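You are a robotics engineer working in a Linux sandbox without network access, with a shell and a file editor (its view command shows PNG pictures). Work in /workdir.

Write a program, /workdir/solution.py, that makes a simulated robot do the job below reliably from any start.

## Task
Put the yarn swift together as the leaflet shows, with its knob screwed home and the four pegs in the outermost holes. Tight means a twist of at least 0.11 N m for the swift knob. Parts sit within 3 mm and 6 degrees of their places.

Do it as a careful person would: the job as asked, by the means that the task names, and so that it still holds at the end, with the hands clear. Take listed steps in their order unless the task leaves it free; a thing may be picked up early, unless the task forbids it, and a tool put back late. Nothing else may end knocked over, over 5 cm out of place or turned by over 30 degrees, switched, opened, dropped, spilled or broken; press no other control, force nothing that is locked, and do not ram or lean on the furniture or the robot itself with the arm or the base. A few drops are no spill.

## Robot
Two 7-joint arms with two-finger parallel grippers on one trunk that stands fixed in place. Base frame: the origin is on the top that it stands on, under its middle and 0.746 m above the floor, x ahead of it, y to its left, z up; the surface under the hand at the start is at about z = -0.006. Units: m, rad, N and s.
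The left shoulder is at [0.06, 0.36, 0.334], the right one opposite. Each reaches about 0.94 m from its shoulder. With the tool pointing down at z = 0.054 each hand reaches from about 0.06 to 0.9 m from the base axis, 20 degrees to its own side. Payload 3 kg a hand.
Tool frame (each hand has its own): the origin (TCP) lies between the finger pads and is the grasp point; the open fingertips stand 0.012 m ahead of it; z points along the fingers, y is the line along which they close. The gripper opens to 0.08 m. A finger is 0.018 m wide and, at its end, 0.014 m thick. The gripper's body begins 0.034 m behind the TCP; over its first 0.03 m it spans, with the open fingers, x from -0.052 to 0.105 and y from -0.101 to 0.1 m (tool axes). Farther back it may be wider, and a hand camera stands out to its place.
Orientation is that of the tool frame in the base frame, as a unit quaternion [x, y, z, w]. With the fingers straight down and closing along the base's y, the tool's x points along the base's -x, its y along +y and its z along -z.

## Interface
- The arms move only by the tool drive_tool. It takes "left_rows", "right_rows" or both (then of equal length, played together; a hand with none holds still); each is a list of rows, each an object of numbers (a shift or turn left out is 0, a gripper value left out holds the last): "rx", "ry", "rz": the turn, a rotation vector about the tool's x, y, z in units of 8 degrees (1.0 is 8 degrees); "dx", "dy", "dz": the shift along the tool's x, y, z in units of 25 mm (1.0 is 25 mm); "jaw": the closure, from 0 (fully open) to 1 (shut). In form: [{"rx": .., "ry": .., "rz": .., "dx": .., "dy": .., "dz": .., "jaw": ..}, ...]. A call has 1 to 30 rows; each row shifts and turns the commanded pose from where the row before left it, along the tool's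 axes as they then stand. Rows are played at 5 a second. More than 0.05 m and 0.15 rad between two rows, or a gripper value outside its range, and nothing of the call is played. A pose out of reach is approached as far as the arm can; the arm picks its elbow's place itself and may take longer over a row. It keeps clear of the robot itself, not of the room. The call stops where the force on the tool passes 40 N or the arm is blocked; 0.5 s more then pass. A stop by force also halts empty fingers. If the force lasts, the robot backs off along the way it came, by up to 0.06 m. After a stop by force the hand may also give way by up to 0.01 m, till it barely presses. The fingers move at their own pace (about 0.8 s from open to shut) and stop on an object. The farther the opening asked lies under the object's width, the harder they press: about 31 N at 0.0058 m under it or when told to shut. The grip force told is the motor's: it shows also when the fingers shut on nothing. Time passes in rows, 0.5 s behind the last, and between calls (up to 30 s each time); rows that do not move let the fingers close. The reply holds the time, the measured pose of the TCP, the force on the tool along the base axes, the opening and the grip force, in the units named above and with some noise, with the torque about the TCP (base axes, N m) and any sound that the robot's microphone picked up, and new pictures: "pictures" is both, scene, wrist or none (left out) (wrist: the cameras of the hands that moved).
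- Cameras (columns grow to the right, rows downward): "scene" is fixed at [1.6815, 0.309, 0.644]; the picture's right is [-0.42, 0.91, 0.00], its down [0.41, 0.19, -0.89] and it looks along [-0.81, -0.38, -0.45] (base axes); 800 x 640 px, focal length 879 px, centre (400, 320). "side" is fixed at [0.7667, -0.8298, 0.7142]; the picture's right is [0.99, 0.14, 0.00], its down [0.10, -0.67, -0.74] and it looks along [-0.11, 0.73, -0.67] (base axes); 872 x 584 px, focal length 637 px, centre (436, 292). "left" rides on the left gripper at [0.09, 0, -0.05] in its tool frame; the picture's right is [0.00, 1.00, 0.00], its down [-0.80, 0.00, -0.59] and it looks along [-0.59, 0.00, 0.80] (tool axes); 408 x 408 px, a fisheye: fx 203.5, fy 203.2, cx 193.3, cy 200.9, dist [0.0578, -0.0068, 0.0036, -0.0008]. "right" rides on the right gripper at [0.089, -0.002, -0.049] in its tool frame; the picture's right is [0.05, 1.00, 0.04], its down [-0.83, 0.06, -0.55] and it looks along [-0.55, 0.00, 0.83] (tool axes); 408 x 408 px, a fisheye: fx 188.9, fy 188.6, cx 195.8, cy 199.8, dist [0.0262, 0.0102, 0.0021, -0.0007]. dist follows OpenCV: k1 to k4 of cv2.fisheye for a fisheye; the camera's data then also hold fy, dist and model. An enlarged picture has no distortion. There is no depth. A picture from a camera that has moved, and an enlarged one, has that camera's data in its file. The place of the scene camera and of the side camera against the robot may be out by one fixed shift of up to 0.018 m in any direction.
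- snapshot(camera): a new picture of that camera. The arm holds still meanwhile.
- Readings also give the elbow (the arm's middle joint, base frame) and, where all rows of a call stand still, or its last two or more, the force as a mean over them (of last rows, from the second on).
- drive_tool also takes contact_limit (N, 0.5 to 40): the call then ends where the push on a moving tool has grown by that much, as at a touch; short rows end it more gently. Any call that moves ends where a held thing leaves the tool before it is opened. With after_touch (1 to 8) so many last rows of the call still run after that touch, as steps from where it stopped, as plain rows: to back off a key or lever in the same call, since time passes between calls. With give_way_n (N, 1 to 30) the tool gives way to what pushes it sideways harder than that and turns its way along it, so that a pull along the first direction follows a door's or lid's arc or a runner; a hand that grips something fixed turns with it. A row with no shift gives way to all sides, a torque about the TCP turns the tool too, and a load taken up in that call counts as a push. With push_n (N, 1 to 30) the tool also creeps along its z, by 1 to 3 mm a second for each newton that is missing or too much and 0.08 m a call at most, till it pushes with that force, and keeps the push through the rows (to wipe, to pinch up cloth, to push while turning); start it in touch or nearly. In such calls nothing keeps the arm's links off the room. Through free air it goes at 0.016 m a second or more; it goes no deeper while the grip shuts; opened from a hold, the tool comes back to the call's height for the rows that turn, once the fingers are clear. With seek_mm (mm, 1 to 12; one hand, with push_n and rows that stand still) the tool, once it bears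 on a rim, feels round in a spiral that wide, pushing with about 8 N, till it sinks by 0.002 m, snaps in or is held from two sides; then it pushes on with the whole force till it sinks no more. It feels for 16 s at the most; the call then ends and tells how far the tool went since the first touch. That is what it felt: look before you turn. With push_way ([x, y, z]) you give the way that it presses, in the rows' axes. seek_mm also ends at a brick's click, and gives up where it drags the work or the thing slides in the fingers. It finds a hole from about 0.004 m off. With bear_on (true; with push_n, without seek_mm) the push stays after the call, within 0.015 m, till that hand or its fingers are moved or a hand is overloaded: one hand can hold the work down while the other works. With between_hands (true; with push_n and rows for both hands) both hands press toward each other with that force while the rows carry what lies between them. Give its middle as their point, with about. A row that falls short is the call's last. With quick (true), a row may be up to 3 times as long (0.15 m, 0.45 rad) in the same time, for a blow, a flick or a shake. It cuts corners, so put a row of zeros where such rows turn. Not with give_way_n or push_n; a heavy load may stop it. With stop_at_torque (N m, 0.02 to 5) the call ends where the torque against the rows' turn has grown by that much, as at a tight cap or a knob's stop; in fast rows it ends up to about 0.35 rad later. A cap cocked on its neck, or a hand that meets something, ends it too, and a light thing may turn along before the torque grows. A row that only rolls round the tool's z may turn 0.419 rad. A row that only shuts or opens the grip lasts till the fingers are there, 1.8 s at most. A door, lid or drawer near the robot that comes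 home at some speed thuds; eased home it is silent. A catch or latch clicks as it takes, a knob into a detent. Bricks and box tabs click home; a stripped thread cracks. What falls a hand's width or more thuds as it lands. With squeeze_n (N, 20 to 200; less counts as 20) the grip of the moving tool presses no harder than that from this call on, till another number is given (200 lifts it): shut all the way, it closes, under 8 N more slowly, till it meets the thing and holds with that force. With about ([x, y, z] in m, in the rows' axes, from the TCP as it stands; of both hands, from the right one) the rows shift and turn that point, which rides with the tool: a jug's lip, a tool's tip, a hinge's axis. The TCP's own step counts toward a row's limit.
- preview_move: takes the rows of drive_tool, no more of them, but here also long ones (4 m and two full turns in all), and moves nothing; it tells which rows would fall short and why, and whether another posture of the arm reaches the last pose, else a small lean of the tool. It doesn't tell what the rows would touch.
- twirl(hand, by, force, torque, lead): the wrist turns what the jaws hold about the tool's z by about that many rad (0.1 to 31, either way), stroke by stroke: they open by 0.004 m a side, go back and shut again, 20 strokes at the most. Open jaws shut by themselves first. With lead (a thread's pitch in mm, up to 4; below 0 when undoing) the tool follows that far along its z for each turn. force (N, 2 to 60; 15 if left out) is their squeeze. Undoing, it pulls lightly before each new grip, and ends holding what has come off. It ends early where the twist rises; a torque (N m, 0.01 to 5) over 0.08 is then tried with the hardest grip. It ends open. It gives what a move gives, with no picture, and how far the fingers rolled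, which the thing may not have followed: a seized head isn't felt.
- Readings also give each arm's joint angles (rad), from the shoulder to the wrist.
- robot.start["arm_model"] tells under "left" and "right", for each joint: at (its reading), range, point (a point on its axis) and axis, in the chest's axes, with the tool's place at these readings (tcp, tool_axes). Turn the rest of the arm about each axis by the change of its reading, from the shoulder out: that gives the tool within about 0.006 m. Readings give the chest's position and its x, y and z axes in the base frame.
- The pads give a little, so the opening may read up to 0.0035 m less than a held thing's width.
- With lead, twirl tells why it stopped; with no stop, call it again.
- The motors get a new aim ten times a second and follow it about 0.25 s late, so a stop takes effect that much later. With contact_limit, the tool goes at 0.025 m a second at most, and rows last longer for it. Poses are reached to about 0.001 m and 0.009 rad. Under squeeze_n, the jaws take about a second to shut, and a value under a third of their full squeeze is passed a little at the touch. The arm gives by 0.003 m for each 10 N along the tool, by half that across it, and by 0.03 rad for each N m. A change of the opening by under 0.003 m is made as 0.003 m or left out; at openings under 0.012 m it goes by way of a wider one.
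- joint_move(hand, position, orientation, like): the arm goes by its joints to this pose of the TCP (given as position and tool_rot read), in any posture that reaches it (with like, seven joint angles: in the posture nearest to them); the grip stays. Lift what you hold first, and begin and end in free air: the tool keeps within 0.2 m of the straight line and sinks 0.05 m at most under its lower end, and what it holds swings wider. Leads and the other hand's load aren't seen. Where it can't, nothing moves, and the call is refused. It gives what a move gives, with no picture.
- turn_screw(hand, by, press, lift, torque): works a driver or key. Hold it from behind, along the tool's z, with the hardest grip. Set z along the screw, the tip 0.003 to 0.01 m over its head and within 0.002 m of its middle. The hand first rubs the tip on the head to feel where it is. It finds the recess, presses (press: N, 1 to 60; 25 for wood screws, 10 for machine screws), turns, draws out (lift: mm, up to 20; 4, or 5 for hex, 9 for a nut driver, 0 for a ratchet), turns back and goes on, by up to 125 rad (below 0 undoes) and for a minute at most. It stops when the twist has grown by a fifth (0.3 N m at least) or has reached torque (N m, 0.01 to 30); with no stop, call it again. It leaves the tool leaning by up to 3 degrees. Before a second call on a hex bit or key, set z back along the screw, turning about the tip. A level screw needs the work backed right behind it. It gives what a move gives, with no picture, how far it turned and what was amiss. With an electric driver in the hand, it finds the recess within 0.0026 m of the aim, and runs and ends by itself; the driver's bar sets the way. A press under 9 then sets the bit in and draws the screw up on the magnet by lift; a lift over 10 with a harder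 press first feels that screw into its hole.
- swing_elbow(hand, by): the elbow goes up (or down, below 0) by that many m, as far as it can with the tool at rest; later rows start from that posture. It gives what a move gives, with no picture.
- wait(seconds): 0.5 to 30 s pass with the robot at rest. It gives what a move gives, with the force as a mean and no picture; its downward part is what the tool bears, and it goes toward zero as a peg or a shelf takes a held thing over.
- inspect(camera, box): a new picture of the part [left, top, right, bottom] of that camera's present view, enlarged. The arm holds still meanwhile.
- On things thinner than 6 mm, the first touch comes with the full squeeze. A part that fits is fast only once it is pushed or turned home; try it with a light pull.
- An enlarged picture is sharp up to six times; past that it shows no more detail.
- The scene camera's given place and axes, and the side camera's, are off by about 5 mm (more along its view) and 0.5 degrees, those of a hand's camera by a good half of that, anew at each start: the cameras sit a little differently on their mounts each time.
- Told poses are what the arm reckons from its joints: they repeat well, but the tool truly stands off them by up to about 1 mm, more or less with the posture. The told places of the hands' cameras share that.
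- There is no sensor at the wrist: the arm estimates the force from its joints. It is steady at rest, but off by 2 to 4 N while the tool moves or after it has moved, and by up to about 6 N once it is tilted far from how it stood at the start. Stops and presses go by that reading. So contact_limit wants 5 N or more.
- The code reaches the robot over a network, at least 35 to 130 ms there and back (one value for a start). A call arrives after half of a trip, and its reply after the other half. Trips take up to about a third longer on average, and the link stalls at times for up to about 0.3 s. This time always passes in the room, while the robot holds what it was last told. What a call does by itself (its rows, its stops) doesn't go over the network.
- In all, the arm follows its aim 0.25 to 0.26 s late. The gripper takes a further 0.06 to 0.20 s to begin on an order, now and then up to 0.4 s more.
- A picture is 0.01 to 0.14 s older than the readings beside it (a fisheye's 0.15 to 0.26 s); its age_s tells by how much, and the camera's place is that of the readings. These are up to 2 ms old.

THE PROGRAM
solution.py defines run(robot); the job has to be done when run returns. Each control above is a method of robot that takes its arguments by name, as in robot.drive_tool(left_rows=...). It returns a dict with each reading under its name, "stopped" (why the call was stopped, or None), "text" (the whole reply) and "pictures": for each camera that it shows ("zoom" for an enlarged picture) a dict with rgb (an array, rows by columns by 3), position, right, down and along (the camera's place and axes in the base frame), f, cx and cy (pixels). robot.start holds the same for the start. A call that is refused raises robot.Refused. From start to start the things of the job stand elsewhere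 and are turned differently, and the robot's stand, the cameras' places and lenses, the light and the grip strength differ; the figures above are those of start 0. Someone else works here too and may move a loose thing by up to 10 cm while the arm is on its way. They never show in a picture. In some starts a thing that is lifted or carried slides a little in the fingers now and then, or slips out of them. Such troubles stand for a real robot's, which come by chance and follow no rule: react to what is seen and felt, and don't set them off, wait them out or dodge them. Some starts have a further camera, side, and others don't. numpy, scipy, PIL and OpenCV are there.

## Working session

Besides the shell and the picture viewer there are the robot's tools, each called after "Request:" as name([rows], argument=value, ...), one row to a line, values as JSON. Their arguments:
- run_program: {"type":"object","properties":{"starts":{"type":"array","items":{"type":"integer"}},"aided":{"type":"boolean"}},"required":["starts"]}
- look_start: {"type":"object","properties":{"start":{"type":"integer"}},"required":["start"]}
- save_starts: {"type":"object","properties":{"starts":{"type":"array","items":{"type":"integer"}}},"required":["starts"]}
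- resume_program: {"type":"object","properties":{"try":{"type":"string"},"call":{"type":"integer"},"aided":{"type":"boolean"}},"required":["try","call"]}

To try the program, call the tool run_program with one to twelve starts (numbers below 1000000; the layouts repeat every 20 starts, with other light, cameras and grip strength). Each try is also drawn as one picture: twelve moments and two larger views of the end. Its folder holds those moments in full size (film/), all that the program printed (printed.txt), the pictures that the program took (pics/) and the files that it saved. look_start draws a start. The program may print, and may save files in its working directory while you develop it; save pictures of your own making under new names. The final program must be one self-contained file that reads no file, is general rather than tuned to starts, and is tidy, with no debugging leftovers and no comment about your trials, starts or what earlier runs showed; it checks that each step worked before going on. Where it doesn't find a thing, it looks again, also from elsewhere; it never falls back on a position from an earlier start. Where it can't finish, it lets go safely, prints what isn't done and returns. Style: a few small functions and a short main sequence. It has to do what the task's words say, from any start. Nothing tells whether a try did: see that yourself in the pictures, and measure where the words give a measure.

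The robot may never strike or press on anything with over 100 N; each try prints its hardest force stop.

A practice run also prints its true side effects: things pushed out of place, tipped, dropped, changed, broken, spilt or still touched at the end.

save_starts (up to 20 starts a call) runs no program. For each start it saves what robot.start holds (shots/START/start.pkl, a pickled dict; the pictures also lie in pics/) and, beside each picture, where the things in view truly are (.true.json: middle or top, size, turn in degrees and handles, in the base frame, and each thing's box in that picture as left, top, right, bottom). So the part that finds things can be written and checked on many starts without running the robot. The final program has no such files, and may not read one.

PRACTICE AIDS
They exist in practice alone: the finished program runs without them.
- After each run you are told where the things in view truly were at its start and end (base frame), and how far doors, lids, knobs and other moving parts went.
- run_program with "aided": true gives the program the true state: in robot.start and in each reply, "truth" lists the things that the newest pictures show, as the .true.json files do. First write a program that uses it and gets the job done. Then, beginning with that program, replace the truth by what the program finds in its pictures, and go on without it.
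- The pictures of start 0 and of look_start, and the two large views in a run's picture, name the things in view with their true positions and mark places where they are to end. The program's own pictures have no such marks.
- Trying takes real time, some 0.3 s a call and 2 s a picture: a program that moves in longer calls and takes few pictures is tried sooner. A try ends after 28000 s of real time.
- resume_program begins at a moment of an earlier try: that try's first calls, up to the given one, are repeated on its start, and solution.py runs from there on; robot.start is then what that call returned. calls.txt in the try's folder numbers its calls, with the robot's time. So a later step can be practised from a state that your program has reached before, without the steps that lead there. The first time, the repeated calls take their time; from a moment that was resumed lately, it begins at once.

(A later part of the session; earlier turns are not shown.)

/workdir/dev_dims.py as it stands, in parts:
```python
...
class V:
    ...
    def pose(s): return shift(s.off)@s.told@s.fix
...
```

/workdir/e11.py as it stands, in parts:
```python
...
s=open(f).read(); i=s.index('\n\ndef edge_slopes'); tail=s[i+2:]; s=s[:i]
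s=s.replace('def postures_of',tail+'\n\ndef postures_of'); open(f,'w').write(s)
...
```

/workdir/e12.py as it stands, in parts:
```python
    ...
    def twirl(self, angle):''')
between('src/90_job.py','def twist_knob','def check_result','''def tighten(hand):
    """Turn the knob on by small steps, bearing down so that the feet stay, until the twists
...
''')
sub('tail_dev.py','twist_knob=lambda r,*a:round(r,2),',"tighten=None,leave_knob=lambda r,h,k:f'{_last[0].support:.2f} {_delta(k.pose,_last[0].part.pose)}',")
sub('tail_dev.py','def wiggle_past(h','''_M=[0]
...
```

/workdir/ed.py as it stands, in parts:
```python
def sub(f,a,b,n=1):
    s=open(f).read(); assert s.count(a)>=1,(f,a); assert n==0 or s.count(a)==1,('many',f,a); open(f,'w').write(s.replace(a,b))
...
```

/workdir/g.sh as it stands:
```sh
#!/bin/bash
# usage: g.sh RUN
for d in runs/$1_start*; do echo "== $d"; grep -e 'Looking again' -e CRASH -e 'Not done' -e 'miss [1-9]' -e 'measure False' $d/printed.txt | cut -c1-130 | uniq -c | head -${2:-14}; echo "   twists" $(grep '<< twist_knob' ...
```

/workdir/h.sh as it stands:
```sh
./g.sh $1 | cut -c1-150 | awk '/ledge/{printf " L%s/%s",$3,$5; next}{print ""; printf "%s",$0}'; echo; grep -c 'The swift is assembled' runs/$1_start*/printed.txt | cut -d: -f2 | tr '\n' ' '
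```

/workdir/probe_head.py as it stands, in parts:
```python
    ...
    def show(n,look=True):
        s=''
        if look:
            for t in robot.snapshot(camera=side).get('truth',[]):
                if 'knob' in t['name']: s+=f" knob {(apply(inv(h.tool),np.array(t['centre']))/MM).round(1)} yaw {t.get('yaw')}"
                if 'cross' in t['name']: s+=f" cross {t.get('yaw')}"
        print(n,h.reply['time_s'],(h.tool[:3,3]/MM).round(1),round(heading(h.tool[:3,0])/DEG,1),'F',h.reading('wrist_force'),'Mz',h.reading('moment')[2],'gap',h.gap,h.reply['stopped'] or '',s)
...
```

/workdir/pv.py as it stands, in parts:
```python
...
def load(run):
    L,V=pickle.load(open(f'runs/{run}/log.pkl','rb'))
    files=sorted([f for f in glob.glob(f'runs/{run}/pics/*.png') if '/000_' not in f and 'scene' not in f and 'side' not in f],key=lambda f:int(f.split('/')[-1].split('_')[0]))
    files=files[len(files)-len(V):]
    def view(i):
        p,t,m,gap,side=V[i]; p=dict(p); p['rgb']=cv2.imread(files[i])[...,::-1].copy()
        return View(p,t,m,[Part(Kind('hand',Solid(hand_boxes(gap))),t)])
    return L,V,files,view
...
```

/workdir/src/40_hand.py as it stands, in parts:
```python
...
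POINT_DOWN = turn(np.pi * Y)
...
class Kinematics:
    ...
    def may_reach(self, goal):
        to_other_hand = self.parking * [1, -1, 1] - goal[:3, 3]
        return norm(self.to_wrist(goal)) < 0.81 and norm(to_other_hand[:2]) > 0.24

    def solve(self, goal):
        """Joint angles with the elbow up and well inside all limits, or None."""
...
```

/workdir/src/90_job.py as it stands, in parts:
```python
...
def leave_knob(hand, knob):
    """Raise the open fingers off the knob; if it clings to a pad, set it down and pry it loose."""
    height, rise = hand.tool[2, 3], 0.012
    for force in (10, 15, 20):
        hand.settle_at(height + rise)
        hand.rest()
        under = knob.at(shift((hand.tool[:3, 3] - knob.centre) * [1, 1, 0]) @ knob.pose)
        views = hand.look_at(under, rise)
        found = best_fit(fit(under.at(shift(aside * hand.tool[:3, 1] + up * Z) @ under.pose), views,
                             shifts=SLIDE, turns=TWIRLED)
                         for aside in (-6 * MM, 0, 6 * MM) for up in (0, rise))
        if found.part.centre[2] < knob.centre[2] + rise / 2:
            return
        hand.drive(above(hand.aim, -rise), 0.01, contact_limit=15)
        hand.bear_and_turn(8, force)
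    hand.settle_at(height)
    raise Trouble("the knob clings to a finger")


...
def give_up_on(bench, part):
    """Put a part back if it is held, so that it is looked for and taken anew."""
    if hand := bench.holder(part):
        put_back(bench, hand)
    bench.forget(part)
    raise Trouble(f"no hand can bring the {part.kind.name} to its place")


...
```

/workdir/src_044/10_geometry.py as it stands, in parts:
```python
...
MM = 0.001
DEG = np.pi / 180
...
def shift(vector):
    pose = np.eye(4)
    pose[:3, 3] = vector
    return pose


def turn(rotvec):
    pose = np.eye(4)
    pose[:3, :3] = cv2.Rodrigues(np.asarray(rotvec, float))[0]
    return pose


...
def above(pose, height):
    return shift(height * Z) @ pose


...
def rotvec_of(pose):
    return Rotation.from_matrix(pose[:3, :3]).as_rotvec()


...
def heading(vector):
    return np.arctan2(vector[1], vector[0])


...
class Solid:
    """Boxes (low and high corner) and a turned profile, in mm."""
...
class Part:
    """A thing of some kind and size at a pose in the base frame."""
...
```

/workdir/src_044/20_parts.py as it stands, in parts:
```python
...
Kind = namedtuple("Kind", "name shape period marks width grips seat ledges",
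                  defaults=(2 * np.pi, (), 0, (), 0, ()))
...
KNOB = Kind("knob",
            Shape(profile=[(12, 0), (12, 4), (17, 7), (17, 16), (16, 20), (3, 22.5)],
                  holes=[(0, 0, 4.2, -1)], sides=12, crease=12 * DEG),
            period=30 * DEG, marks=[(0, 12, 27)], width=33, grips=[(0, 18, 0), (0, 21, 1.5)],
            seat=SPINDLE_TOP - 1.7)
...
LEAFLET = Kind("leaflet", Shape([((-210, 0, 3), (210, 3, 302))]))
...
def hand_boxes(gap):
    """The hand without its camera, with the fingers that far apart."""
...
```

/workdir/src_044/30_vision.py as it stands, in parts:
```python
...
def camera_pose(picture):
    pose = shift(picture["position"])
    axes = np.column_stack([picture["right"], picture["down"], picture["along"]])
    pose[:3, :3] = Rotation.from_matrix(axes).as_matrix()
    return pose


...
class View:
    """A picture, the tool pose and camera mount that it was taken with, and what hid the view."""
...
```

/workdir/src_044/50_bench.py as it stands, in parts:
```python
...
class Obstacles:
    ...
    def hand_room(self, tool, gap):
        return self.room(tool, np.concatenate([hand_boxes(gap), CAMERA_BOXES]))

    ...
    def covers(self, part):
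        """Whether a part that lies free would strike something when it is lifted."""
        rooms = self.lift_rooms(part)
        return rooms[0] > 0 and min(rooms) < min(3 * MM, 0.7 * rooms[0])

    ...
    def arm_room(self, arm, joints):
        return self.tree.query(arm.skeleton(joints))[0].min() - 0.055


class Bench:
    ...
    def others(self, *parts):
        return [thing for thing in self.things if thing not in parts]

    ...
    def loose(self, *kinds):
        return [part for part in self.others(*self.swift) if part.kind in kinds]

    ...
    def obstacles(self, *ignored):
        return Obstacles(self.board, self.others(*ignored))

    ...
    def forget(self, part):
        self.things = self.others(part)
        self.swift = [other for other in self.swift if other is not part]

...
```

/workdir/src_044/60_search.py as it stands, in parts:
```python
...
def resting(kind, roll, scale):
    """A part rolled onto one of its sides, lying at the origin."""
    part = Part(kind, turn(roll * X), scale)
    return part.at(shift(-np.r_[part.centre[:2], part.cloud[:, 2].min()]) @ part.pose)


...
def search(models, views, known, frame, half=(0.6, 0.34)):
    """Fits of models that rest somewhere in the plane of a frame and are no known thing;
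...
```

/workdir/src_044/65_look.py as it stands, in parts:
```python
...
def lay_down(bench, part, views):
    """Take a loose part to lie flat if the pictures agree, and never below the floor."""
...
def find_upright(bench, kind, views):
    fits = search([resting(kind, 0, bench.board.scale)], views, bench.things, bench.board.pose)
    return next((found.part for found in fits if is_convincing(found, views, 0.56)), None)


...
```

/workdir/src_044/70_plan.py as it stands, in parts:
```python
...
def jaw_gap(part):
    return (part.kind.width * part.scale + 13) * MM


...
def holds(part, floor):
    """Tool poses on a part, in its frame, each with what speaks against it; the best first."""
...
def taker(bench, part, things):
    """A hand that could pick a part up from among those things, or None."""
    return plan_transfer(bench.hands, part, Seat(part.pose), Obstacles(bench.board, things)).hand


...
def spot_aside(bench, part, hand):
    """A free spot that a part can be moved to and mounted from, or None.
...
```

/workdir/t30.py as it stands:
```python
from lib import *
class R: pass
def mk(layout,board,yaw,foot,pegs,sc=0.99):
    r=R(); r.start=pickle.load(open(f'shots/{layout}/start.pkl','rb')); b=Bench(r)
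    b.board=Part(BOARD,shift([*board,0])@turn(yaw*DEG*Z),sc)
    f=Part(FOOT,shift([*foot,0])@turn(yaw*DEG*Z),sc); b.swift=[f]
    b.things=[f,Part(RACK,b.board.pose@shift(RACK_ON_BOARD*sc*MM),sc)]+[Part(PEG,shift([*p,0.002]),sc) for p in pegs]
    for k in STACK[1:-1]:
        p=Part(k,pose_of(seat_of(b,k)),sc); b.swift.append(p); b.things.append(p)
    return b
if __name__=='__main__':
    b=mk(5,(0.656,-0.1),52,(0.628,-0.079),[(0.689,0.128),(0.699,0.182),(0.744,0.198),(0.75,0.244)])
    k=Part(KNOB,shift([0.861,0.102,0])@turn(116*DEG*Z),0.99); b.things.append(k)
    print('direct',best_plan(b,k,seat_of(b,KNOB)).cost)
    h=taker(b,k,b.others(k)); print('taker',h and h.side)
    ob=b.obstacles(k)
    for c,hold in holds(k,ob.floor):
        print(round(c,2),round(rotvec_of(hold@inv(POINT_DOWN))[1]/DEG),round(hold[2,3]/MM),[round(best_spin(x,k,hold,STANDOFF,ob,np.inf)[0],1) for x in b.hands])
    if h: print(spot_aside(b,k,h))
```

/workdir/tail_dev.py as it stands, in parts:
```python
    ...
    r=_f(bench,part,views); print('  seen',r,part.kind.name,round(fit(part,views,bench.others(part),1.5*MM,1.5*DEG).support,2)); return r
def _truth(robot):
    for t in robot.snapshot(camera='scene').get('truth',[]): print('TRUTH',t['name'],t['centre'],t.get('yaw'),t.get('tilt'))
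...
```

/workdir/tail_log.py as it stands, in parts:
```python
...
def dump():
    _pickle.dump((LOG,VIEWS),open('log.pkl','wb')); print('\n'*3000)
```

Request:
resume_program(try="044_start617", call=506, aided=true)

```text
start 617: the program ran to its end; ended at 948 s after 26 calls; force stops 0; side effects: none; picture: runs/049_start617/film.png
truly, at the start (base frame, m): cross foot middle [0.306, -0.243, 0.015], turned -130.0 degrees; turned spacer middle [0.726, -0.306, 0.018], turned 16.0 degrees; swift arm middle [0.495, -0.368, 0.016], turned 91.0 degrees; swift arm middle [0.839, -0.042, 0.016], turned -137.0 degrees; nylon ring middle [0.405, -0.296, 0.011], turned -124.0 degrees; skein peg middle [0.689, 0.067, 0.055], turned 7.0 degrees; skein peg middle [0.718, 0.097, 0.055], turned 133.0 degrees; skein peg middle [0.747, 0.127, 0.055], turned -132.0 degrees; skein peg middle [0.776, 0.157, 0.055], turned -125.0 degrees; swift knob middle [0.778, -0.233, 0.015], turned 0.0 degrees; spindle foot middle [0.613, -0.119, 0.054], turned 46.0 degrees; green project board middle [0.637, -0.142, 0.012], turned 46.0 degrees; yarn swift leaflet middle [0.341, 0.089, 0.132], turned 40.0 degrees
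truly, at the end (base frame, m): cross foot middle [0.604, -0.114, 0.018], turned 130.0 degrees; turned spacer middle [0.605, -0.114, 0.048], turned 26.0 degrees; swift arm middle [0.605, -0.114, 0.075], turned 38.0 degrees; swift arm middle [0.605, -0.114, 0.075], turned 127.0 degrees; nylon ring middle [0.605, -0.114, 0.087], turned -118.0 degrees; skein peg middle [0.689, 0.067, 0.055], turned 7.0 degrees; skein peg middle [0.718, 0.097, 0.055], turned 133.0 degrees; skein peg middle [0.747, 0.127, 0.055], turned -132.0 degrees; skein peg middle [0.776, 0.157, 0.055], turned -125.0 degrees; swift knob middle [0.605, -0.114, 0.103], turned 167.0 degrees; spindle foot middle [0.605, -0.114, 0.054], turned 40.0 degrees; green project board middle [0.637, -0.142, 0.012], turned 46.0 degrees; yarn swift leaflet middle [0.341, 0.089, 0.132], turned 40.0 degrees
start 924.7 [ 613.2 -120.4  101.9] 75.5 F [ 0.5 -0.1 -0.8] Mz -0.06 gap 0.0431   cross 131.0 knob [-0.2 -6.3 -1.1] yaw 167.0
[(np.float64(0.34), [606.5, -113.7, 103.0]), (np.float64(0.87), [605.7, -116.3, 114.8]), (np.float64(0.39), [606.9, -114.5, 102.9]), (np.float64(0.18), [617.6, -113.0, 114.7]), (np.float64(0.12), [618.2, -125.4, 103.1]), (np.float64(0.22), [617.8, -113.8, 114.6])]
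pry 10 933.1 [ 612.5 -123.8  102. ] 66.6 F [-5.6 -2.6  9.3] Mz 0.42 gap 0.044   cross 130.0 knob [ 2.2 -7.  -1. ] yaw 165.0
[(np.float64(0.34), [607.8, -111.9, 102.8]), (np.float64(0.82), [606.4, -113.4, 114.4]), (np.float64(0.39), [607.8, -111.7, 102.8]), (np.float64(0.14), [618.2, -111.3, 114.7]), (np.float64(0.18), [617.0, -122.6, 103.0]), (np.float64(0.12), [618.3, -116.5, 114.6])]
pry 15 941.5 [ 612.7 -122.7   95.8] 58.5 F [-8.   1.2 14.5] Mz -0.03 gap 0.0444   cross 129.0 knob [ 2.4 -7.  -7.2] yaw 165.0
[(np.float64(0.84), [606.4, -114.2, 102.8]), (np.float64(0.14), [605.1, -117.4, 115.0]), (np.float64(0.83), [606.4, -114.2, 102.8]), (np.float64(0.19), [615.4, -123.3, 114.9]), (np.float64(0.13), [621.0, -115.7, 102.8]), (np.float64(0.17), [615.4, -123.3, 114.9])]
left 944.2 [ 613.3 -120.1  115.8] 58.6 F [-1.1  0.7 -0.5] Mz 0.04 gap 0.0435   cross 130.0 knob [-0.1 -6.2 11.8] yaw 167.0
up 948.2 [ 613.2 -120.   185.7] 58.6 F [-0.9 -0.1 -1.9] Mz -0.17 gap 0.0556   cross 130.0 knob [  1.  -10.4  82.7] yaw 167.0
```

```bash
cd /workdir && python - <<'E'
from ed import *
sub('src/90_job.py','for force in (10, 15, 20):','for force in (15, 15, 20, 25, 30):')
sub('tail_dev.py','def _truth(robot):','''def give_up_on(bench,part,_f=give_up_on):
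    _pickle.dump(dict(board=(bench.board.pose,bench.board.scale),things=[(t.kind.name,t.pose,t.scale,t in bench.swift and bench.swift.index(t)+1) for t in bench.things],mishaps=[h.mishaps for h in bench.hands]),open('giveup.pkl','wb'))
    _GIVEN.append(1)
    if len(_GIVEN)>2: raise RuntimeError('gave up thrice')
    _f(bench,part)
_GIVEN=[]
def _truth(robot):''')
E
python build.py tail_log.py tail_dev.py
```

```text
2073 lines
```

Request:
run_program(starts=[605,617,604])

```text
start 605: the program ran to its end; ended at 1073 s after 655 calls; force stops 0; side effects: none; picture: runs/050_start605/film.png
truly, at the start (base frame, m): cross foot middle [0.508, -0.013, 0.01], turned -171.0 degrees; turned spacer middle [0.584, -0.399, 0.019], turned -175.0 degrees; swift arm middle [0.572, -0.318, 0.008], turned -129.0 degrees; swift arm middle [0.838, 0.015, 0.008], turned -129.0 degrees; nylon ring middle [0.431, -0.362, 0.003], turned 114.0 degrees; skein peg middle [0.689, 0.128, 0.05], turned 7.0 degrees; skein peg middle [0.699, 0.182, 0.048], turned 3.0 degrees; skein peg middle [0.744, 0.198, 0.05], turned -152.0 degrees; skein peg middle [0.75, 0.244, 0.048], turned 26.0 degrees; swift knob middle [0.812, 0.067, 0.01], turned 118.0 degrees; spindle foot middle [0.628, -0.078, 0.049], turned 52.0 degrees; green project board middle [0.656, -0.1, 0.004], turned 52.0 degrees; yarn swift leaflet middle [0.3, 0.061, 0.124], turned 52.0 degrees
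truly, at the end (base frame, m): cross foot middle [0.628, -0.079, 0.011], turned -40.0 degrees; turned spacer middle [0.627, -0.079, 0.043], turned 1.0 degrees; swift arm middle [0.628, -0.079, 0.072], turned -132.0 degrees; swift arm middle [0.627, -0.079, 0.071], turned 138.0 degrees; nylon ring middle [0.628, -0.079, 0.084], turned -162.0 degrees; skein peg middle [0.739, -0.179, 0.114], turned -41.0 degrees; skein peg middle [0.727, 0.032, 0.114], turned -15.0 degrees; skein peg middle [0.517, 0.02, 0.114], turned -171.0 degrees; skein peg middle [0.528, -0.19, 0.114], turned 8.0 degrees; swift knob middle [0.628, -0.079, 0.101], turned 92.0 degrees; teal t-shirt middle [0.451, 0.546, 0.019], its own corners (two of the hem, then the upper outer ends) [[0.489, 0.493, -0.007], [0.521, 0.579, -0.007], [0.514, 0.619, -0.008], [0.435, 0.454, -0.008]], the middle of its top edge [0.386, 0.624, -0.007], 20% lying open

start 617: the program ran to its end; ended at 1137 s after 681 calls; force stops 0; side effects: none; picture: runs/050_start617/film.png
truly, at the start (base frame, m): cross foot middle [0.306, -0.243, 0.015], turned -130.0 degrees; turned spacer middle [0.726, -0.306, 0.018], turned 16.0 degrees; swift arm middle [0.495, -0.368, 0.016], turned 91.0 degrees; swift arm middle [0.839, -0.042, 0.016], turned -137.0 degrees; nylon ring middle [0.405, -0.296, 0.011], turned -124.0 degrees; skein peg middle [0.689, 0.067, 0.055], turned 7.0 degrees; skein peg middle [0.718, 0.097, 0.055], turned 133.0 degrees; skein peg middle [0.747, 0.127, 0.055], turned -132.0 degrees; skein peg middle [0.776, 0.157, 0.055], turned -125.0 degrees; swift knob middle [0.778, -0.233, 0.015], turned 0.0 degrees; spindle foot middle [0.613, -0.119, 0.054], turned 46.0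 degrees; green project board middle [0.637, -0.142, 0.012], turned 46.0 degrees; yarn swift leaflet middle [0.341, 0.089, 0.132], turned 40.0 degrees
truly, at the end (base frame, m): cross foot middle [0.614, -0.12, 0.018], turned 136.0 degrees; turned spacer middle [0.614, -0.12, 0.048], turned 30.0 degrees; swift arm middle [0.614, -0.12, 0.075], turned 44.0 degrees; swift arm middle [0.614, -0.12, 0.075], turned -46.0 degrees; nylon ring middle [0.614, -0.12, 0.087], turned -154.0 degrees; skein peg middle [0.711, -0.22, 0.115], turned 20.0 degrees; skein peg middle [0.714, -0.022, 0.115], turned 131.0 degrees; skein peg middle [0.516, -0.02, 0.115], turned -87.0 degrees; skein peg middle [0.514, -0.218, 0.115], turned -82.0 degrees; swift knob middle [0.614, -0.12, 0.103], turned 141.0 degrees; teal t-shirt middle [0.497, 0.521, 0.028], its own corners (two of the hem, then the upper outer ends) [[0.53, 0.464, 0.001], [0.57, 0.547, 0.001], [0.567, 0.587, 0.001], [0.472, 0.431, 0.001]], the middle of its top edge [0.44, 0.605, 0.002], 20% lying open

start 604: the program ran to its end; ended at 986 s after 621 calls; force stops 0; side effects: none; picture: runs/050_start604/film.png
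truly, at the start (base frame, m): cross foot middle [0.489, -0.16, 0.011], turned -105.0 degrees; turned spacer middle [0.737, -0.284, 0.015], turned -97.0 degrees; swift arm middle [0.479, -0.361, 0.008], turned -164.0 degrees; swift arm middle [0.843, 0.042, 0.008], turned -109.0 degrees; nylon ring middle [0.704, -0.35, -0.004], turned 124.0 degrees; skein peg middle [0.661, 0.14, 0.049], turned 146.0 degrees; skein peg middle [0.662, 0.188, 0.047], turned -46.0 degrees; skein peg middle [0.705, 0.214, 0.049], turned -74.0 degrees; skein peg middle [0.727, 0.251, 0.049], turned 60.0 degrees; swift knob middle [0.699, 0.104, 0.011], turned 173.0 degrees; teal t-shirt middle [0.37, 0.531, 0.02], its own corners (two of the hem, then the upper outer ends) [[0.415, 0.483, -0.006], [0.434, 0.573, -0.006], [0.422, 0.612, -0.007], [0.366, 0.438, -0.007]], the middle of its top edge [0.294, 0.6, -0.006], 20% lying open; spindle foot middle [0.63, -0.064, 0.048], turned 60.0 degrees; green project board middle [0.659, -0.081, 0.004], turned 60.0 degrees
truly, at the end (base frame, m): cross foot middle [0.631, -0.065, 0.011], turned -39.0 degrees; turned spacer middle [0.631, -0.065, 0.042], turned -91.0 degrees; swift arm middle [0.631, -0.065, 0.07], turned -131.0 degrees; swift arm middle [0.63, -0.065, 0.07], turned -41.0 degrees; nylon ring middle [0.631, -0.065, 0.082], turned -142.0 degrees; skein peg middle [0.537, -0.173, 0.11], turned 95.0 degrees; skein peg middle [0.739, -0.159, 0.11], turned 18.0 degrees; skein peg middle [0.522, 0.03, 0.11], turned 139.0 degrees; skein peg middle [0.725, 0.044, 0.11], turned 47.0 degrees; swift knob middle [0.631, -0.065, 0.098], turned -107.0 degrees; teal t-shirt middle [0.37, 0.531, 0.02], its own corners (two of the hem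, then the upper outer ends) [[0.415, 0.483, -0.006], [0.434, 0.573, -0.006], [0.422, 0.612, -0.007], [0.366, 0.438, -0.007]], the middle of its top edge [0.294, 0.6, -0.006], 20% lying open
```

```bash
cd /workdir && ./h.sh 050; echo; grep -e 'knob' runs/050_start605/printed.txt | grep -v -e twist_knob -e TRUTH | sed 's/.*| knob/knob/' | cut -c1-150 | head -34; for d in runs/050_start*; do grep -B4 -e '<< twist_knob' -e '>> leave' $d/printed.txt | grep drive | cut -c1-100 | sed 's/.*True//; s/ r .*//' | tr '\n' ';' | tr -s ' '; echo; grep '<< leave' $d/printed.txt; done
```

```text
== runs/050_start604
   twists 0.05 0.02 0.17 0.05 0.05 0.11 0.16 0.16 0.38
== runs/050_start605
   twists 0.1 0.13 0.16 0.2 0.24 0.18 0.14 0.1 0.13 0.22 0.29 0.29
== runs/050_start617
      1 Looking again, as the fingers met something beside the upper arm.
   twists 0.11 0.15 0.17 0.19 0.3
1 1 1 
<< search 0.68 knob [811.3  66.9  -3. ] tilt [ 3.9 -0.6] yaw 73.1 cpu 0.6
knob [812.4  66.7  -2.7] tilt [0. 0.] yaw 75.7 | peg [744.3 197.6  -2.7] tilt [ 0. -0.] yaw 51.7 | peg [751.  243.4  -2.7] tilt [-0.  0.] yaw 51.7 | p
>> spot_aside knob
>> transfer knob
>> approach knob
  #4 measure True 0.88 knob [812.4  67.5  -1.8] tilt [ 0.1 -0.1] yaw 73.6 d [-0.05  0.83  0.89] r [ 0.07  0.11 -2.17]
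  #5 measure True 0.87 knob [812.8  67.4  -1.5] tilt [-0.  0.] yaw 72.5 d [ 0.56 -0.22  0.7 ] r [-0.01 -0.02 -0.14]
  #6 measure True 0.77 knob [ 483.7 -270.8   32.6] tilt [-0.2 -0.1] yaw 112.0 d [0.12 0.13 0.39] r [-0.03 -0.28  0.15]
  #7 measure True 0.92 knob [ 483.  -271.    -1.6] tilt [-0.1 -0.1] yaw 111.7 d [-0.35  0.39 -0.16] r [-0.03  0.05  0.1 ]
<< transfer True knob [ 483.  -271.    -1.6] tilt [-0.1 -0.1] yaw 111.7 off [0.1 0.6 1.1] cpu 1.0
>> transfer knob
>> approach knob
  #56 measure True 0.93 knob [ 483.3 -271.5   -1.4] tilt [-0.1 -0.1] yaw 111.8 d [ 0.27 -0.51  0.14] r [0.01 0.07 0.09]
  #57 measure True 0.90 knob [ 483.6 -271.4   -1.6] tilt [-0.  -0.1] yaw 111.8 d [0.03 0.04 0.24] r [ 0.07 -0.04  0.19]
  #58 measure True 0.81 knob [629.  -79.2 132.3] tilt [ 0.  -0.1] yaw 22.2 d [-0.51 -0.19  0.17] r [0.09 0.18 0.01]
  #60 measure True 0.84 knob [628.1 -79.   96.6] tilt [-0.1  0.1] yaw 21.1 d [-0.18 -0.2  -0.19] r [-0.22 -0.33 -0.67]
  #62 measure True 0.86 knob [626.7 -79.1  95.2] tilt [-0.1  0.1] yaw 11.3 d [-1.47 -0.1  -1.37] r [ 0.   -0.02 -9.87]
<< transfer True knob [626.7 -79.1  95.2] tilt [-0.1  0.1] yaw 11.3 off [-0.8 -0.2 -1.9] cpu 1.5
>> approach knob
  #63 measure True 0.90 knob [626.7 -79.5  95.1] tilt [-0.1  0.2] yaw 10.9 d [ 0.09 -0.39 -0.09] r [-0.11  0.06 -0.4 ]
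  #64 measure True 0.88 knob [626.5 -79.1  93.2] tilt [-0.1  0.1] yaw 6.1 d [-0.22  0.4  -1.94] r [ 0.13 -0.03 -4.77]
  #65 measure True 0.86 knob [626.9 -79.3  91.2] tilt [0. 0.] yaw 1.5 d [ 0.41 -0.2  -2.  ] r [ 0.08  0.09 -4.57]
  #66 measure True 0.84 knob [627.1 -79.   89.1] tilt [ 0. -0.] yaw 8.5 d [ 0.14  0.26 -2.07] r [0.01 0.   6.98]
>> leave_knob knob
<< leave_knob 0.83 d [ 0.15  0.22 -0.22] r [-0.09  0.    8.39] cpu 0.2
The swift is assembled, with its knob tight and four pegs in the outer holes.
 [630. -66. 104.] d [0.54 0.06 0.23]; [631. -66. 104.] d [ 0. 0. -0.9]; [631. -66. 104.] d [-0.1 -0.5 0. ]; [630. -66. 104.] d [ 0. 0.1 -2.5]; [630. -66. 104.] d [ 0.2 -0.2 -0.3]; [631. -66. 104.] d [-0.1 0.1 -2.7]; [630. -66. 104.] d [-0.1 -0.2 0.4]; [630. -66. 104.] d [ 0. -0.1 -0.5]; [630. -66. 104.] d [-0.1 0. 0.6]; [629. -67. 104.] d [-0.1 0.2 0.4]; [629. -66. 104.] d [0. 0. 0.1]; [630. -66. 104.] d [ 0. -0.2 0.2]; [630. -66. 104.] d [0. 0. 0.]; [630. -66. 104.] d [ 0. -0.2 -1.5]; [630. -66. 104.] d [-0.1 0.1 -0.6]; [630. -66. 104.] d [ 0. -0.1 0.6]; [630. -66. 104.] d [ 0.1 0.1 -1.2]; [630. -66. 104.] d [ 0.1 -0.1 -1.5]; [630. -66. 104.] d [ 0. 0. -0.1];
<< leave_knob 0.84 d [ 0.45  0.01 -0.06] r [-0.05  0.03  9.87] cpu 0.1
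 [627. -79. 107.] d [ 0.44 -0.24 0.49]; [627. -79. 108.] d [-0.1 0.2 -2.7]; [627. -79. 108.] d [-0.1 0. -0.3]; [627. -79. 108.] d [-0.8 0.3 -2.7]; [627. -79. 108.] d [ 0. -0.1 -0.5]; [627. -79. 108.] d [-0.4 0.7 -3.6]; [627. -78. 108.] d [-0.2 -0.6 -0.1]; [627. -80. 108.] d [-0.3 0.7 -3.4]; [627. -79. 108.] d [-0.2 -0.1 -0.1]; [627. -79. 108.] d [ 0.2 -0.4 -2.7]; [627. -79. 108.] d [-0.5 0.7 0.2]; [627. -79. 108.] d [-0.1 0.1 -3. ]; [627. -79. 108.] d [ 0. -0.2 0.2]; [627. -79. 108.] d [ 0. 0.5 -2.6]; [627. -79. 108.] d [-0.4 -0.1 0.2]; [627. -79. 108.] d [ 0.4 0.1 -2.7]; [627. -79. 108.] d [-0.2 -0.2 0. ]; [627. -79. 108.] d [-0.1 -0.1 -2.7]; [627. -79. 108.] d [-0.4 0.7 -0.4]; [627. -79. 108.] d [-0.3 0.1 0. ]; [626. -79. 108.] d [ 0. 0. -0.1]; [627. -79. 108.] d [ 0. 0.1 -2.4]; [627. -79. 108.] d [ 0.2 0. -0.5]; [627. -79. 108.] d [ 0.2 -0.1 -3.3]; [627. -79. 108.] d [-0.3 0.2 -0.2];
<< leave_knob 0.83 d [ 0.15  0.22 -0.22] r [-0.09  0.    8.39] cpu 0.2
 [ 614. -119. 109.] d [-0.11 0.14 0.54]; [ 614. -120. 109.] d [-0.3 1.1 -3.2]; [ 614. -119. 109.] d [-0.2 -0.5 -0.5]; [ 614. -120. 109.] d [ 0. -0.1 -3.8]; [ 614. -120. 109.] d [-0.2 0.2 -0.1]; [ 614. -120. 109.] d [0. 0. 0.1]; [ 614. -120. 109.] d [ 0. 0.9 -3.9]; [ 614. -120. 109.] d [ 0. 0.2 -1.9]; [ 614. -120. 109.] d [-0.2 -0.2 -0.7]; [ 614. -120. 109.] d [-0.1 0.1 -3.8]; [ 614. -120. 109.] d [0.1 0.2 0.4];
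<< leave_knob 0.82 d [ 0.53 -0.52 -0.07] r [ -0.05   0.01 -13.92] cpu 0.1
```

```bash
cd /workdir && grep -e '<< calibrate' -e '<< locate_board' -e '<< take_stock' runs/050_start605/printed.txt | cut -c1-400 | head -4; cat > t31.py <<'E'
from t30 import *
b=mk(5,(0.656,-0.1),52,(0.628,-0.079),[(0.689,0.128),(0.699,0.182),(0.744,0.198),(0.75,0.244)],0.995)
for p in b.things+[b.board]: p.pose=above(p.pose,-0.0027)
rng=np.random.default_rng(1)
for i in range(12):
    k=Part(KNOB,shift([0.861,0.102,-0.0027]+rng.normal(size=3)*[1e-3,1e-3,0])@turn((116+rng.uniform(-15,15))*DEG*Z),0.995); b.things.append(k)
    t=time.time(); h=taker(b,k,b.others(k)); s=h and spot_aside(b,k,h)
    print(show(k),h and h.side,s and s.place[:3,3].round(3),round(time.time()-t,1)); b.forget(k)
E
python t31.py
```

```text
<< calibrate_on_foot 0.92 d [-0.05  0.08 -0.  ] r [0.01 0.19 0.03] spindle foot [628.2 -78.2  -1.7] tilt [0.  0.1] yaw -128.3 0.9966 cpu 0.9
<< calibrate_on_foot 0.88 d [-0.08  0.12 -0.01] r [ 0.02 -0.38  0.05] spindle foot [628.3 -78.4  -2.7] tilt [0.  0.1] yaw -128.2 0.9989 cpu 0.9
<< locate_board 0.85 board [ 654.  -100.3   -2.7] tilt [0. 0.] yaw 51.7 cpu 0.3
<< take_stock leaflet [375.3  -0.5  -8.1] tilt [-22.3  18.1] yaw 51.9 | peg rack [729.3 180.7  -2.7] tilt [0. 0.] yaw 51.7 | cross foot [508.4 -13.4  -3. ] tilt [-3.3 -0.7] yaw -170.9 | lower arm [ 571.6 -319.    -2.5] tilt [-0. -0.] yaw -128.8 | upper arm [838.5  14.4  -2.5] tilt [0.  0.1] yaw -129.4 | spacer [ 584.4 -400.3   -2.1] tilt [-0.  0.] yaw 51.7 | ring [ 430.4 -362.2   -2.3] tilt [-0.  
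knob pos [861.3 102.8  -2.7] tilt [0. 0.] yaw 129.5 sc 0.9950 left [ 0.445 -0.189 -0.003] 1.0
knob pos [861.9 102.4  -2.7] tilt [0. 0.] yaw 113.3 sc 0.9950 left [ 0.42  -0.22  -0.003] 0.6
knob pos [861.4 102.3  -2.7] tilt [0. 0.] yaw 117.1 sc 0.9950 left [ 0.42  -0.22  -0.003] 0.5
knob pos [860.3 101.8  -2.7] tilt [0. 0.] yaw 114.6 sc 0.9950 left [ 0.395 -0.252 -0.003] 0.7
knob pos [861.  101.7  -2.7] tilt [0. 0.] yaw 108.9 sc 0.9950 left [ 0.42  -0.22  -0.003] 0.6
knob pos [861.  101.7  -2.7] tilt [0. 0.] yaw 130.4 sc 0.9950 left [ 0.42  -0.22  -0.003] 0.7
knob pos [858.3 100.1  -2.7] tilt [0. 0.] yaw 109.3 sc 0.9950 left [ 0.445 -0.189 -0.003] 0.6
knob pos [861.2 102.2  -2.7] tilt [0. 0.] yaw 119.7 sc 0.9950 left [ 0.42  -0.22  -0.003] 0.5
knob pos [860.6 104.   -2.7] tilt [0. 0.] yaw 102.2 sc 0.9950 left [ 0.42  -0.22  -0.003] 0.6
knob pos [860.5 100.4  -2.7] tilt [0. 0.] yaw 120.2 sc 0.9950 left [ 0.42  -0.22  -0.003] 0.5
knob pos [859.8 101.3  -2.7] tilt [0. 0.] yaw 126.2 sc 0.9950 left [ 0.42  -0.22  -0.003] 0.7
knob pos [860.9 102.1  -2.7] tilt [0. 0.] yaw 105.4 sc 0.9950 left [ 0.42  -0.22  -0.003] 0.6
```

```bash
cd /workdir && cat runs/044_start605/pics/482_zoom.json | head -c 600; echo; sed -n '/^def search/,/^def find_board/p' src/60_search.py; cat > t32.py <<'E'
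from t30 import *
import json
from pv import load
L,V,files,view=load('050_start605')
mounts={v[4]:v[2] for v in V}; told={v[4]:inv(v[1])@camera_pose(v[0]) for v in V}
def vw(run,n,side):
    f=glob.glob(f'runs/{run}/pics/{n:03d}_*.png')[0]; p=json.load(open(f[:-3]+'json')); p['rgb']=cv2.imread(f)[...,::-1].copy()
    tool=camera_pose(p)@inv(told[side]); return View(p,tool,mounts[side],[Part(Kind('hand',Solid(hand_boxes(0.08))),tool)])
b=mk(5,(0.654,-0.1003),51.7,(0.628,-0.079),[(0.689,0.128),(0.699,0.182),(0.744,0.198),(0.75,0.244)],0.9989)
for p in b.things+[b.board]: p.pose=above(p.pose,-0.0027)
b.things+=[Part(LEAFLET,o[1],o[2]) for o in L[0]['others'] if o[0]=='leaflet']
if __name__=='__main__':
  for n0 in (482,522):
    tiles=[vw('044_start605',n0+d+e,'right' if d<12 else 'left') for d in (0,5,10,16,21,26,31) for e in (0,1)]
    for f in search([resting(KNOB,0,b.board.scale)],tiles,b.things,b.board.pose)[:3]: print('  ',round(f.support,2),show(f.part))
    k=find_upright(b,KNOB,tiles); lay_down(b,k,tiles); b.things.append(k)
    t=time.time(); h=taker(b,k,b.others(k)); s=h and spot_aside(b,k,h)
    print(show(k),h and h.side,s and s.place[:3,3].round(3),round(time.time()-t,1)); b.forget(k)
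E
python t32.py
```

```text
{"position": [0.2782, -0.3529, 0.427], "right": [-0.0263, 0.9953, -0.0934], "down": [0.8357, 0.0732, 0.5443], "along": [0.5486, -0.0637, -0.8337], "f": 553.8, "cx": 264.2, "cy": 232.8, "age_s": 0.209}
def search(models, views, known, frame, half=(0.6, 0.34)):
    """Fits of models that rest somewhere in the plane of a frame and are no known thing;
    the best first, and one to a place."""
    def is_new(part, things):
        return not any(coincide(part, thing) for thing in things)

    fits = [fit(guess, views, known, turns=turns * DEG)
            for model in models
            for guess in likely_places(model, views, frame, half, 24 if model.kind is PEG else 8)
            if is_new(guess, known) for turns in (3, 10)]
    distinct = []
    for found in sorted(fits, key=lambda found: -found.support):
        if is_new(found.part, known + [other.part for other in distinct]):
            distinct.append(found)
    return distinct
   0.67 knob pos [860.6 101.4  -2.9] tilt [3.  0.4] yaw 68.6 sc 0.9989
   0.34 knob pos [775.1 286.9  -2.2] tilt [-4.5  0.9] yaw 70.7 sc 0.9989
   0.33 knob pos [ 537.4 -159.1   -9.7] tilt [-2.1 -1.9] yaw 64.7 sc 0.9989
knob pos [861.5 101.5  -2.7] tilt [0. 0.] yaw 68.7 sc 0.9989 None None 0.2
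   0.7 knob pos [860.8 101.6  -3.2] tilt [3.2 0.3] yaw 68.1 sc 0.9989
   0.3 knob pos [628.6 -22.8 -12.6] tilt [-0.3  0.5] yaw 63.1 sc 0.9989
   0.3 knob pos [ 538.9 -160.9  -14.9] tilt [-1.5 -0.5] yaw 63.6 sc 0.9989
knob pos [861.5 101.7  -2.7] tilt [0. 0.] yaw 67.7 sc 0.9989 None None 0.2
```

```bash
cd /workdir && cat > t33.py <<'E'
from t32 import *
k=Part(KNOB,shift([0.8615,0.1015,-0.0027])@turn(68.7*DEG*Z),0.9989); b.things.append(k)
ob=b.obstacles(k); print(ob.covers(k)); h=b.hands[1]
for c,hold in holds(k,ob.floor):
    if abs(hold[2,3]-0.018)>0.001: continue
    out=[]
    for a in range(0,360,30):
        tool=k.pose@turn(a*DEG*Z)@hold
        q=h.arm.solve(tool); q2=h.arm.solve(above(tool,0.07))
        if h.arm.may_reach(tool): out.append((round(heading(-tool[:3,0])/DEG),round(ob.hand_room(tool,jaw_gap(k))/MM),q is not None and round(ob.arm_room(h.arm,q)/MM),q2 is not None))
    print(round(rotvec_of(hold@inv(POINT_DOWN))[1]/DEG),out)
print([show(t) for t in b.loose(LEAFLET)])
E
python t33.py
```

```text
False
0 []
-15 [(-51, 4, False, True), (-21, 11, False, True), (9, 3, False, True)]
15 [(129, 27, False, False), (159, 31, False, True), (-171, 39, False, True)]
-30 [(-51, 0, 19, True), (-21, 0, 1, True), (9, 0, 0, True), (39, 0, False, True)]
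30 [(129, 13, False, False), (159, 6, 2, True), (-171, 8, 0, True), (-141, 12, False, True)]
-45 [(-81, 0, False, True), (-51, 0, 14, True), (-21, 0, False, False), (9, 0, -14, True), (39, 0, -19, True)]
45 [(99, 2, False, True), (129, 0, 14, True), (159, 0, False, False), (-171, 0, -14, True), (-141, 0, -19, True)]
-60 [(-81, 0, False, True), (-51, 0, 7, True), (-21, 0, False, False), (9, 0, False, False), (39, 0, -28, True)]
60 [(99, 0, False, True), (129, 0, 7, True), (159, 0, False, False), (-171, 0, -22, True), (-141, 0, -28, True)]
['leaflet pos [375.3  -0.5  -8.1] tilt [-22.3  18.1] yaw 51.9 sc 1.0000']
```

```bash
cd /workdir && cat > t33.py <<'E'
from t32 import *
k=Part(KNOB,shift([0.8615,0.1015,-0.0027])@turn(0*DEG*Z),0.9989); b.things.append(k)
ob=b.obstacles(k)
for h in b.hands:
  for pitch in np.arange(-55,56,2.5):
    hold=shift(0.021*Z)@turn(pitch*DEG*Y)@POINT_DOWN
    out=[]
    for a in range(0,360,10):
        tool=k.pose@turn(a*DEG*Z)@hold
        q=h.arm.solve(tool); q2=h.arm.solve(above(tool,0.07))
        if q is not None and q2 is not None: out.append(f"{round(heading(-tool[:3,0])/DEG)}:{round(ob.hand_room(tool,jaw_gap(k))/MM)}/{round(ob.arm_room(h.arm,q)/MM)}/{q[3]:.2f}")
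    if out and abs(pitch)<36 or out and h.side=='right': print(h.side,pitch,*out)
print(b.hands[1].arm.points.round(3), b.hands[1].arm.limits.round(2))
E
python t33.py
```

```text
left -35.0 0:0/-13/1.07 10:0/-9/1.02 20:0/-1/0.94 30:0/4/0.82 -70:0/1/0.74 -60:0/18/0.90 -50:0/20/0.99 -40:0/11/1.05 -30:0/-2/1.09 -20:0/-10/1.13 -10:0/-14/1.11
left -32.5 0:0/-8/1.05 10:0/-4/1.00 20:0/5/0.92 30:0/2/0.79 -70:0/-3/0.70 -60:0/16/0.88 -50:0/22/0.97 -40:0/15/1.03 -30:0/4/1.08 -20:0/-3/1.11 -10:0/-8/1.09
left -30.0 0:0/-1/1.03 10:0/3/0.97 20:0/12/0.89 30:0/-1/0.75 -70:0/-8/0.65 -60:0/13/0.84 -50:0/23/0.94 -40:0/19/1.01 -30:0/11/1.05 -20:0/4/1.08 -10:0/-1/1.07
left -27.5 0:0/7/1.00 10:0/11/0.94 20:0/11/0.85 30:0/-6/0.70 -60:0/8/0.80 -50:0/20/0.91 -40:0/23/0.98 -30:0/17/1.02 -20:0/11/1.04 -10:0/7/1.03
left -25.0 0:17/15/0.96 10:3/16/0.90 20:0/7/0.80 30:0/-17/0.62 -60:6/2/0.75 -50:0/15/0.86 -40:0/22/0.93 -30:0/24/0.98 -20:5/19/0.99 -10:10/15/0.99
left -22.5 0:17/19/0.90 10:0/12/0.84 20:0/0/0.74 -60:8/-7/0.67 -50:0/9/0.80 -40:0/17/0.88 -30:0/21/0.92 -20:7/23/0.94 -10:12/23/0.93
left -20.0 0:17/13/0.83 10:0/5/0.76 20:0/-14/0.63 -50:0/0/0.72 -40:1/10/0.81 -30:1/15/0.85 -20:9/17/0.87 -10:14/16/0.86
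left -17.5 0:17/2/0.73 10:0/-11/0.64 -40:4/-2/0.70 -30:3/5/0.76 -20:11/7/0.78 -10:15/7/0.77
left -15.0 -20:13/-11/0.63 -10:17/-13/0.62
left 15.0 160:34/-11/0.63
left 17.5 150:21/4/0.76 160:29/7/0.78 170:28/6/0.77 180:33/2/0.73 -170:34/-11/0.64
left 20.0 150:18/15/0.85 160:25/17/0.87 170:23/16/0.86 180:27/12/0.83 -170:30/5/0.76 -160:23/-14/0.63
left 22.5 150:15/21/0.92 160:20/23/0.94 170:19/22/0.93 180:22/19/0.90 -170:26/12/0.84 -160:21/0/0.73
left 25.0 150:12/24/0.98 160:15/19/0.99 170:14/16/0.99 180:16/15/0.95 -170:21/16/0.90 -160:19/7/0.80 -150:26/-17/0.62
left 27.5 120:15/8/0.80 150:10/17/1.02 160:11/11/1.04 170:9/7/1.03 180:10/7/1.00 -170:16/11/0.94 -160:18/11/0.85 -150:21/-6/0.70
left 30.0 110:0/-9/0.65 120:9/13/0.84 160:5/4/1.08 170:4/-1/1.07 180:4/-1/1.03 -170:11/3/0.97 -160:15/12/0.89 -150:16/-1/0.75
left 32.5 110:0/-3/0.70 120:3/16/0.87 160:3/-3/1.11 170:0/-8/1.09 180:0/-8/1.05 -170:6/-4/1.00 -160:10/5/0.92 -150:10/2/0.79
left 35.0 110:0/1/0.74 120:0/18/0.90 130:3/20/0.99 160:0/-10/1.13 170:0/-14/1.11 180:0/-13/1.07 -170:0/-9/1.02 -160:4/-1/0.94 -150:5/4/0.82
[[0.06  0.36  0.334]
 [0.06  0.36  0.334]
 [0.107 0.352 0.646]
 [0.186 0.332 0.634]
 [0.558 0.234 0.553]
 [0.558 0.234 0.553]
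 [0.643 0.211 0.446]] [[-2.86  2.86]
 [-1.73  1.73]
 [-2.86  2.86]
 [ 0.1   3.04]
 [-2.86  2.86]
 [-0.58  3.12]
 [-3.65  2.08]]
```

```bash
cd /workdir && grep -l -e make_way -e mount_next t[0-9]*.py; for f in $(grep -l -e make_way -e mount_next t[0-9]*.py | tail -2); do echo "## $f"; cat $f | cut -c1-220; done
```

```text
t18.py
## t18.py
from t12 import *
import t12,lib
def tr(b,part,seat):
    r=transfer(b,part,seat)
    if r and not seat.anchor and part.kind is not PEG and part.kind not in BARS:
        lean=np.arccos(part.pose[2,2].clip(-1,1))/DEG; out[-1]+=f' L{lean:.0f}'
        if 1<lean<40 or lean>95:
            c=part.centre; part.pose=shift([c[0],c[1],b.board.pose[2,3]])@turn((heading(part.axes[:,2])+np.pi/2)*Z)@resting(part.kind,(lean>40)*np.pi/2,part.scale).pose
            if lean>40 or 1: raise Trouble('topple')
    return r
lib.transfer=tr; lib.draw_nearer=fake_draw
def fake_move(b,offset,angle):
    for p,m in zip(b.swift,moved_swift(b,offset,angle)): p.pose=m.pose
    out.append(f'MV{(offset@b.board.axes/MM)[:2].round()} {angle/DEG:.0f}')
lib.move_swift=fake_move
kind=K[sys.argv[1]]; roll=float(sys.argv[2]); n=int(sys.argv[3]); good=0; tot=0
for s in map(int,sys.argv[4:]):
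  rg=np.random.default_rng(s)
  for k in range(n):
    b=bench_of(s); out.clear(); t=time.time()
    while b.due is not kind:
        p=b.loose(b.due)[0]; p.pose=pose_of(seat_of(b,b.due)); b.swift.append(p)
    if kind is PEG:
        for _ in range(rg.integers(4)):
            p=b.loose(PEG)[0]; p.pose=pose_of(open_seats(b,PEG)[0]); b.swift.append(p)
    p=b.loose(kind)[0]; a,c=p.centre,pose_of(open_seats(b,kind)[0])[:3,3]; ob=b.obstacles(p)
    while True:
        q=a+(c-a)*np.clip(rg.uniform(-0.3,1.2),0,1)+rg.normal(0,0.05,3); q[2]=ob.floor(q)
        p.pose=shift(q)@turn(rg.uniform(0,6.3)*Z)@resting(kind,roll*DEG,p.scale).pose
        if ob.part_room(p.at(above(p.pose,0.003 if kind is not KNOB else 0.008)))>0.001: break
    d=b.swift[0].local(p.centre)[:2].round(); ok=False
    b.next_parts=lambda:[p]
    for att in range(4):
        try: ok=mount_next(b) or move_aside(b,p) and mount_next(b)
        except Trouble as e: out.append(str(e)); continue
        if ok or ok is None: break
    tot+=1; good+=bool(ok)
    near=sorted((KDTree(o.cloud).query(p.cloud)[0].min(),o.kind.name) for o in b.others(p))[:2]
    o=[o for o in out if 'NONE' not in o]
    if not ok or len(o)>1: print(s,ok,d,b.board.local(q)[:2].round(),'|'.join(o),round(time.time()-t),'' if ok else ([(round(a/MM),n) for a,n in near],bool(taker(b,p,b.others(p))),bool(taker(b,p,[]))),flush=True)
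print(good,'of',tot)
```

```bash
cd /workdir && cat t12.py | cut -c1-200
```

```text
from lib import *
import lib
L=pickle.load(open('layouts.pkl','rb'))
K={k.name:k for k in (FOOT,CROSS,SPACER,LOWER_ARM,UPPER_ARM,RING,KNOB,PEG,RACK,BOARD,LEAFLET)}
class R: pass
def bench_of(s):
    r=R(); r.start=pickle.load(open(f'shots/{s}/start.pkl','rb')); b=Bench(r)
    P=[Part(K[n],p.copy(),sc) for n,p,sc in L[s]]; b.board=P[0]; b.things=P[1:]; b.swift=[p for p in P if p.kind is FOOT]
    b.board.pose[2,3]=b.swift[0].pose[2,3]
    for p in b.things[2:]: p.pose=shift((b.obstacles().floor(p.cloud)-p.cloud[:,2]).max(initial=0)*Z)@p.pose
    return b
out=[]
def transfer(b,part,seat):
    plan=plan_transfer(b.hands,part,seat,b.obstacles(part))
    if plan is NO_PLAN: out.append(part.kind.name[:2]+' NONE'); return False
    g=plan.grip; pitch=np.arccos(-g[2,2].clip(-1,1))/DEG
    out.append(f"{part.kind.name[:2] if seat.anchor else '>'+part.kind.name[:2].upper()} {plan.hand.side[0]}{plan.cost:.1f}"+(f" x{abs(g[0,3])/MM:.0f}" if part.kind in BARS else '')+(f" p{pitch:.0f}" 
    part.pose=pose_of(seat); return True
def fake_draw(b,bar):
    h=b.nearest_hand(bar.centre); sx=np.sign(bar.local(h.shoulder)[0]); sy=np.sign(bar.local(h.shoulder)[1])
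    bar.pose=turn_about(bar.point([-86*sx,0,0]),sx*sy*0.042/0.2*Z)@bar.pose; out.append('DRAW')
if __name__=='__main__':
  lib.transfer=transfer; lib.take_stock=lib.check_result=lambda b:None; lib.screw_home=lambda b:setattr(b,'tight',True); lib.draw_nearer=fake_draw
  for s in map(int,sys.argv[1:]):
    b=bench_of(s); out.clear(); t=time.time()
    for a in range(4):
        try: assemble(b,a); break
        except Trouble as e: out.append(str(e))
    print(s,'|'.join(out),round(time.time()-t),flush=True)
```

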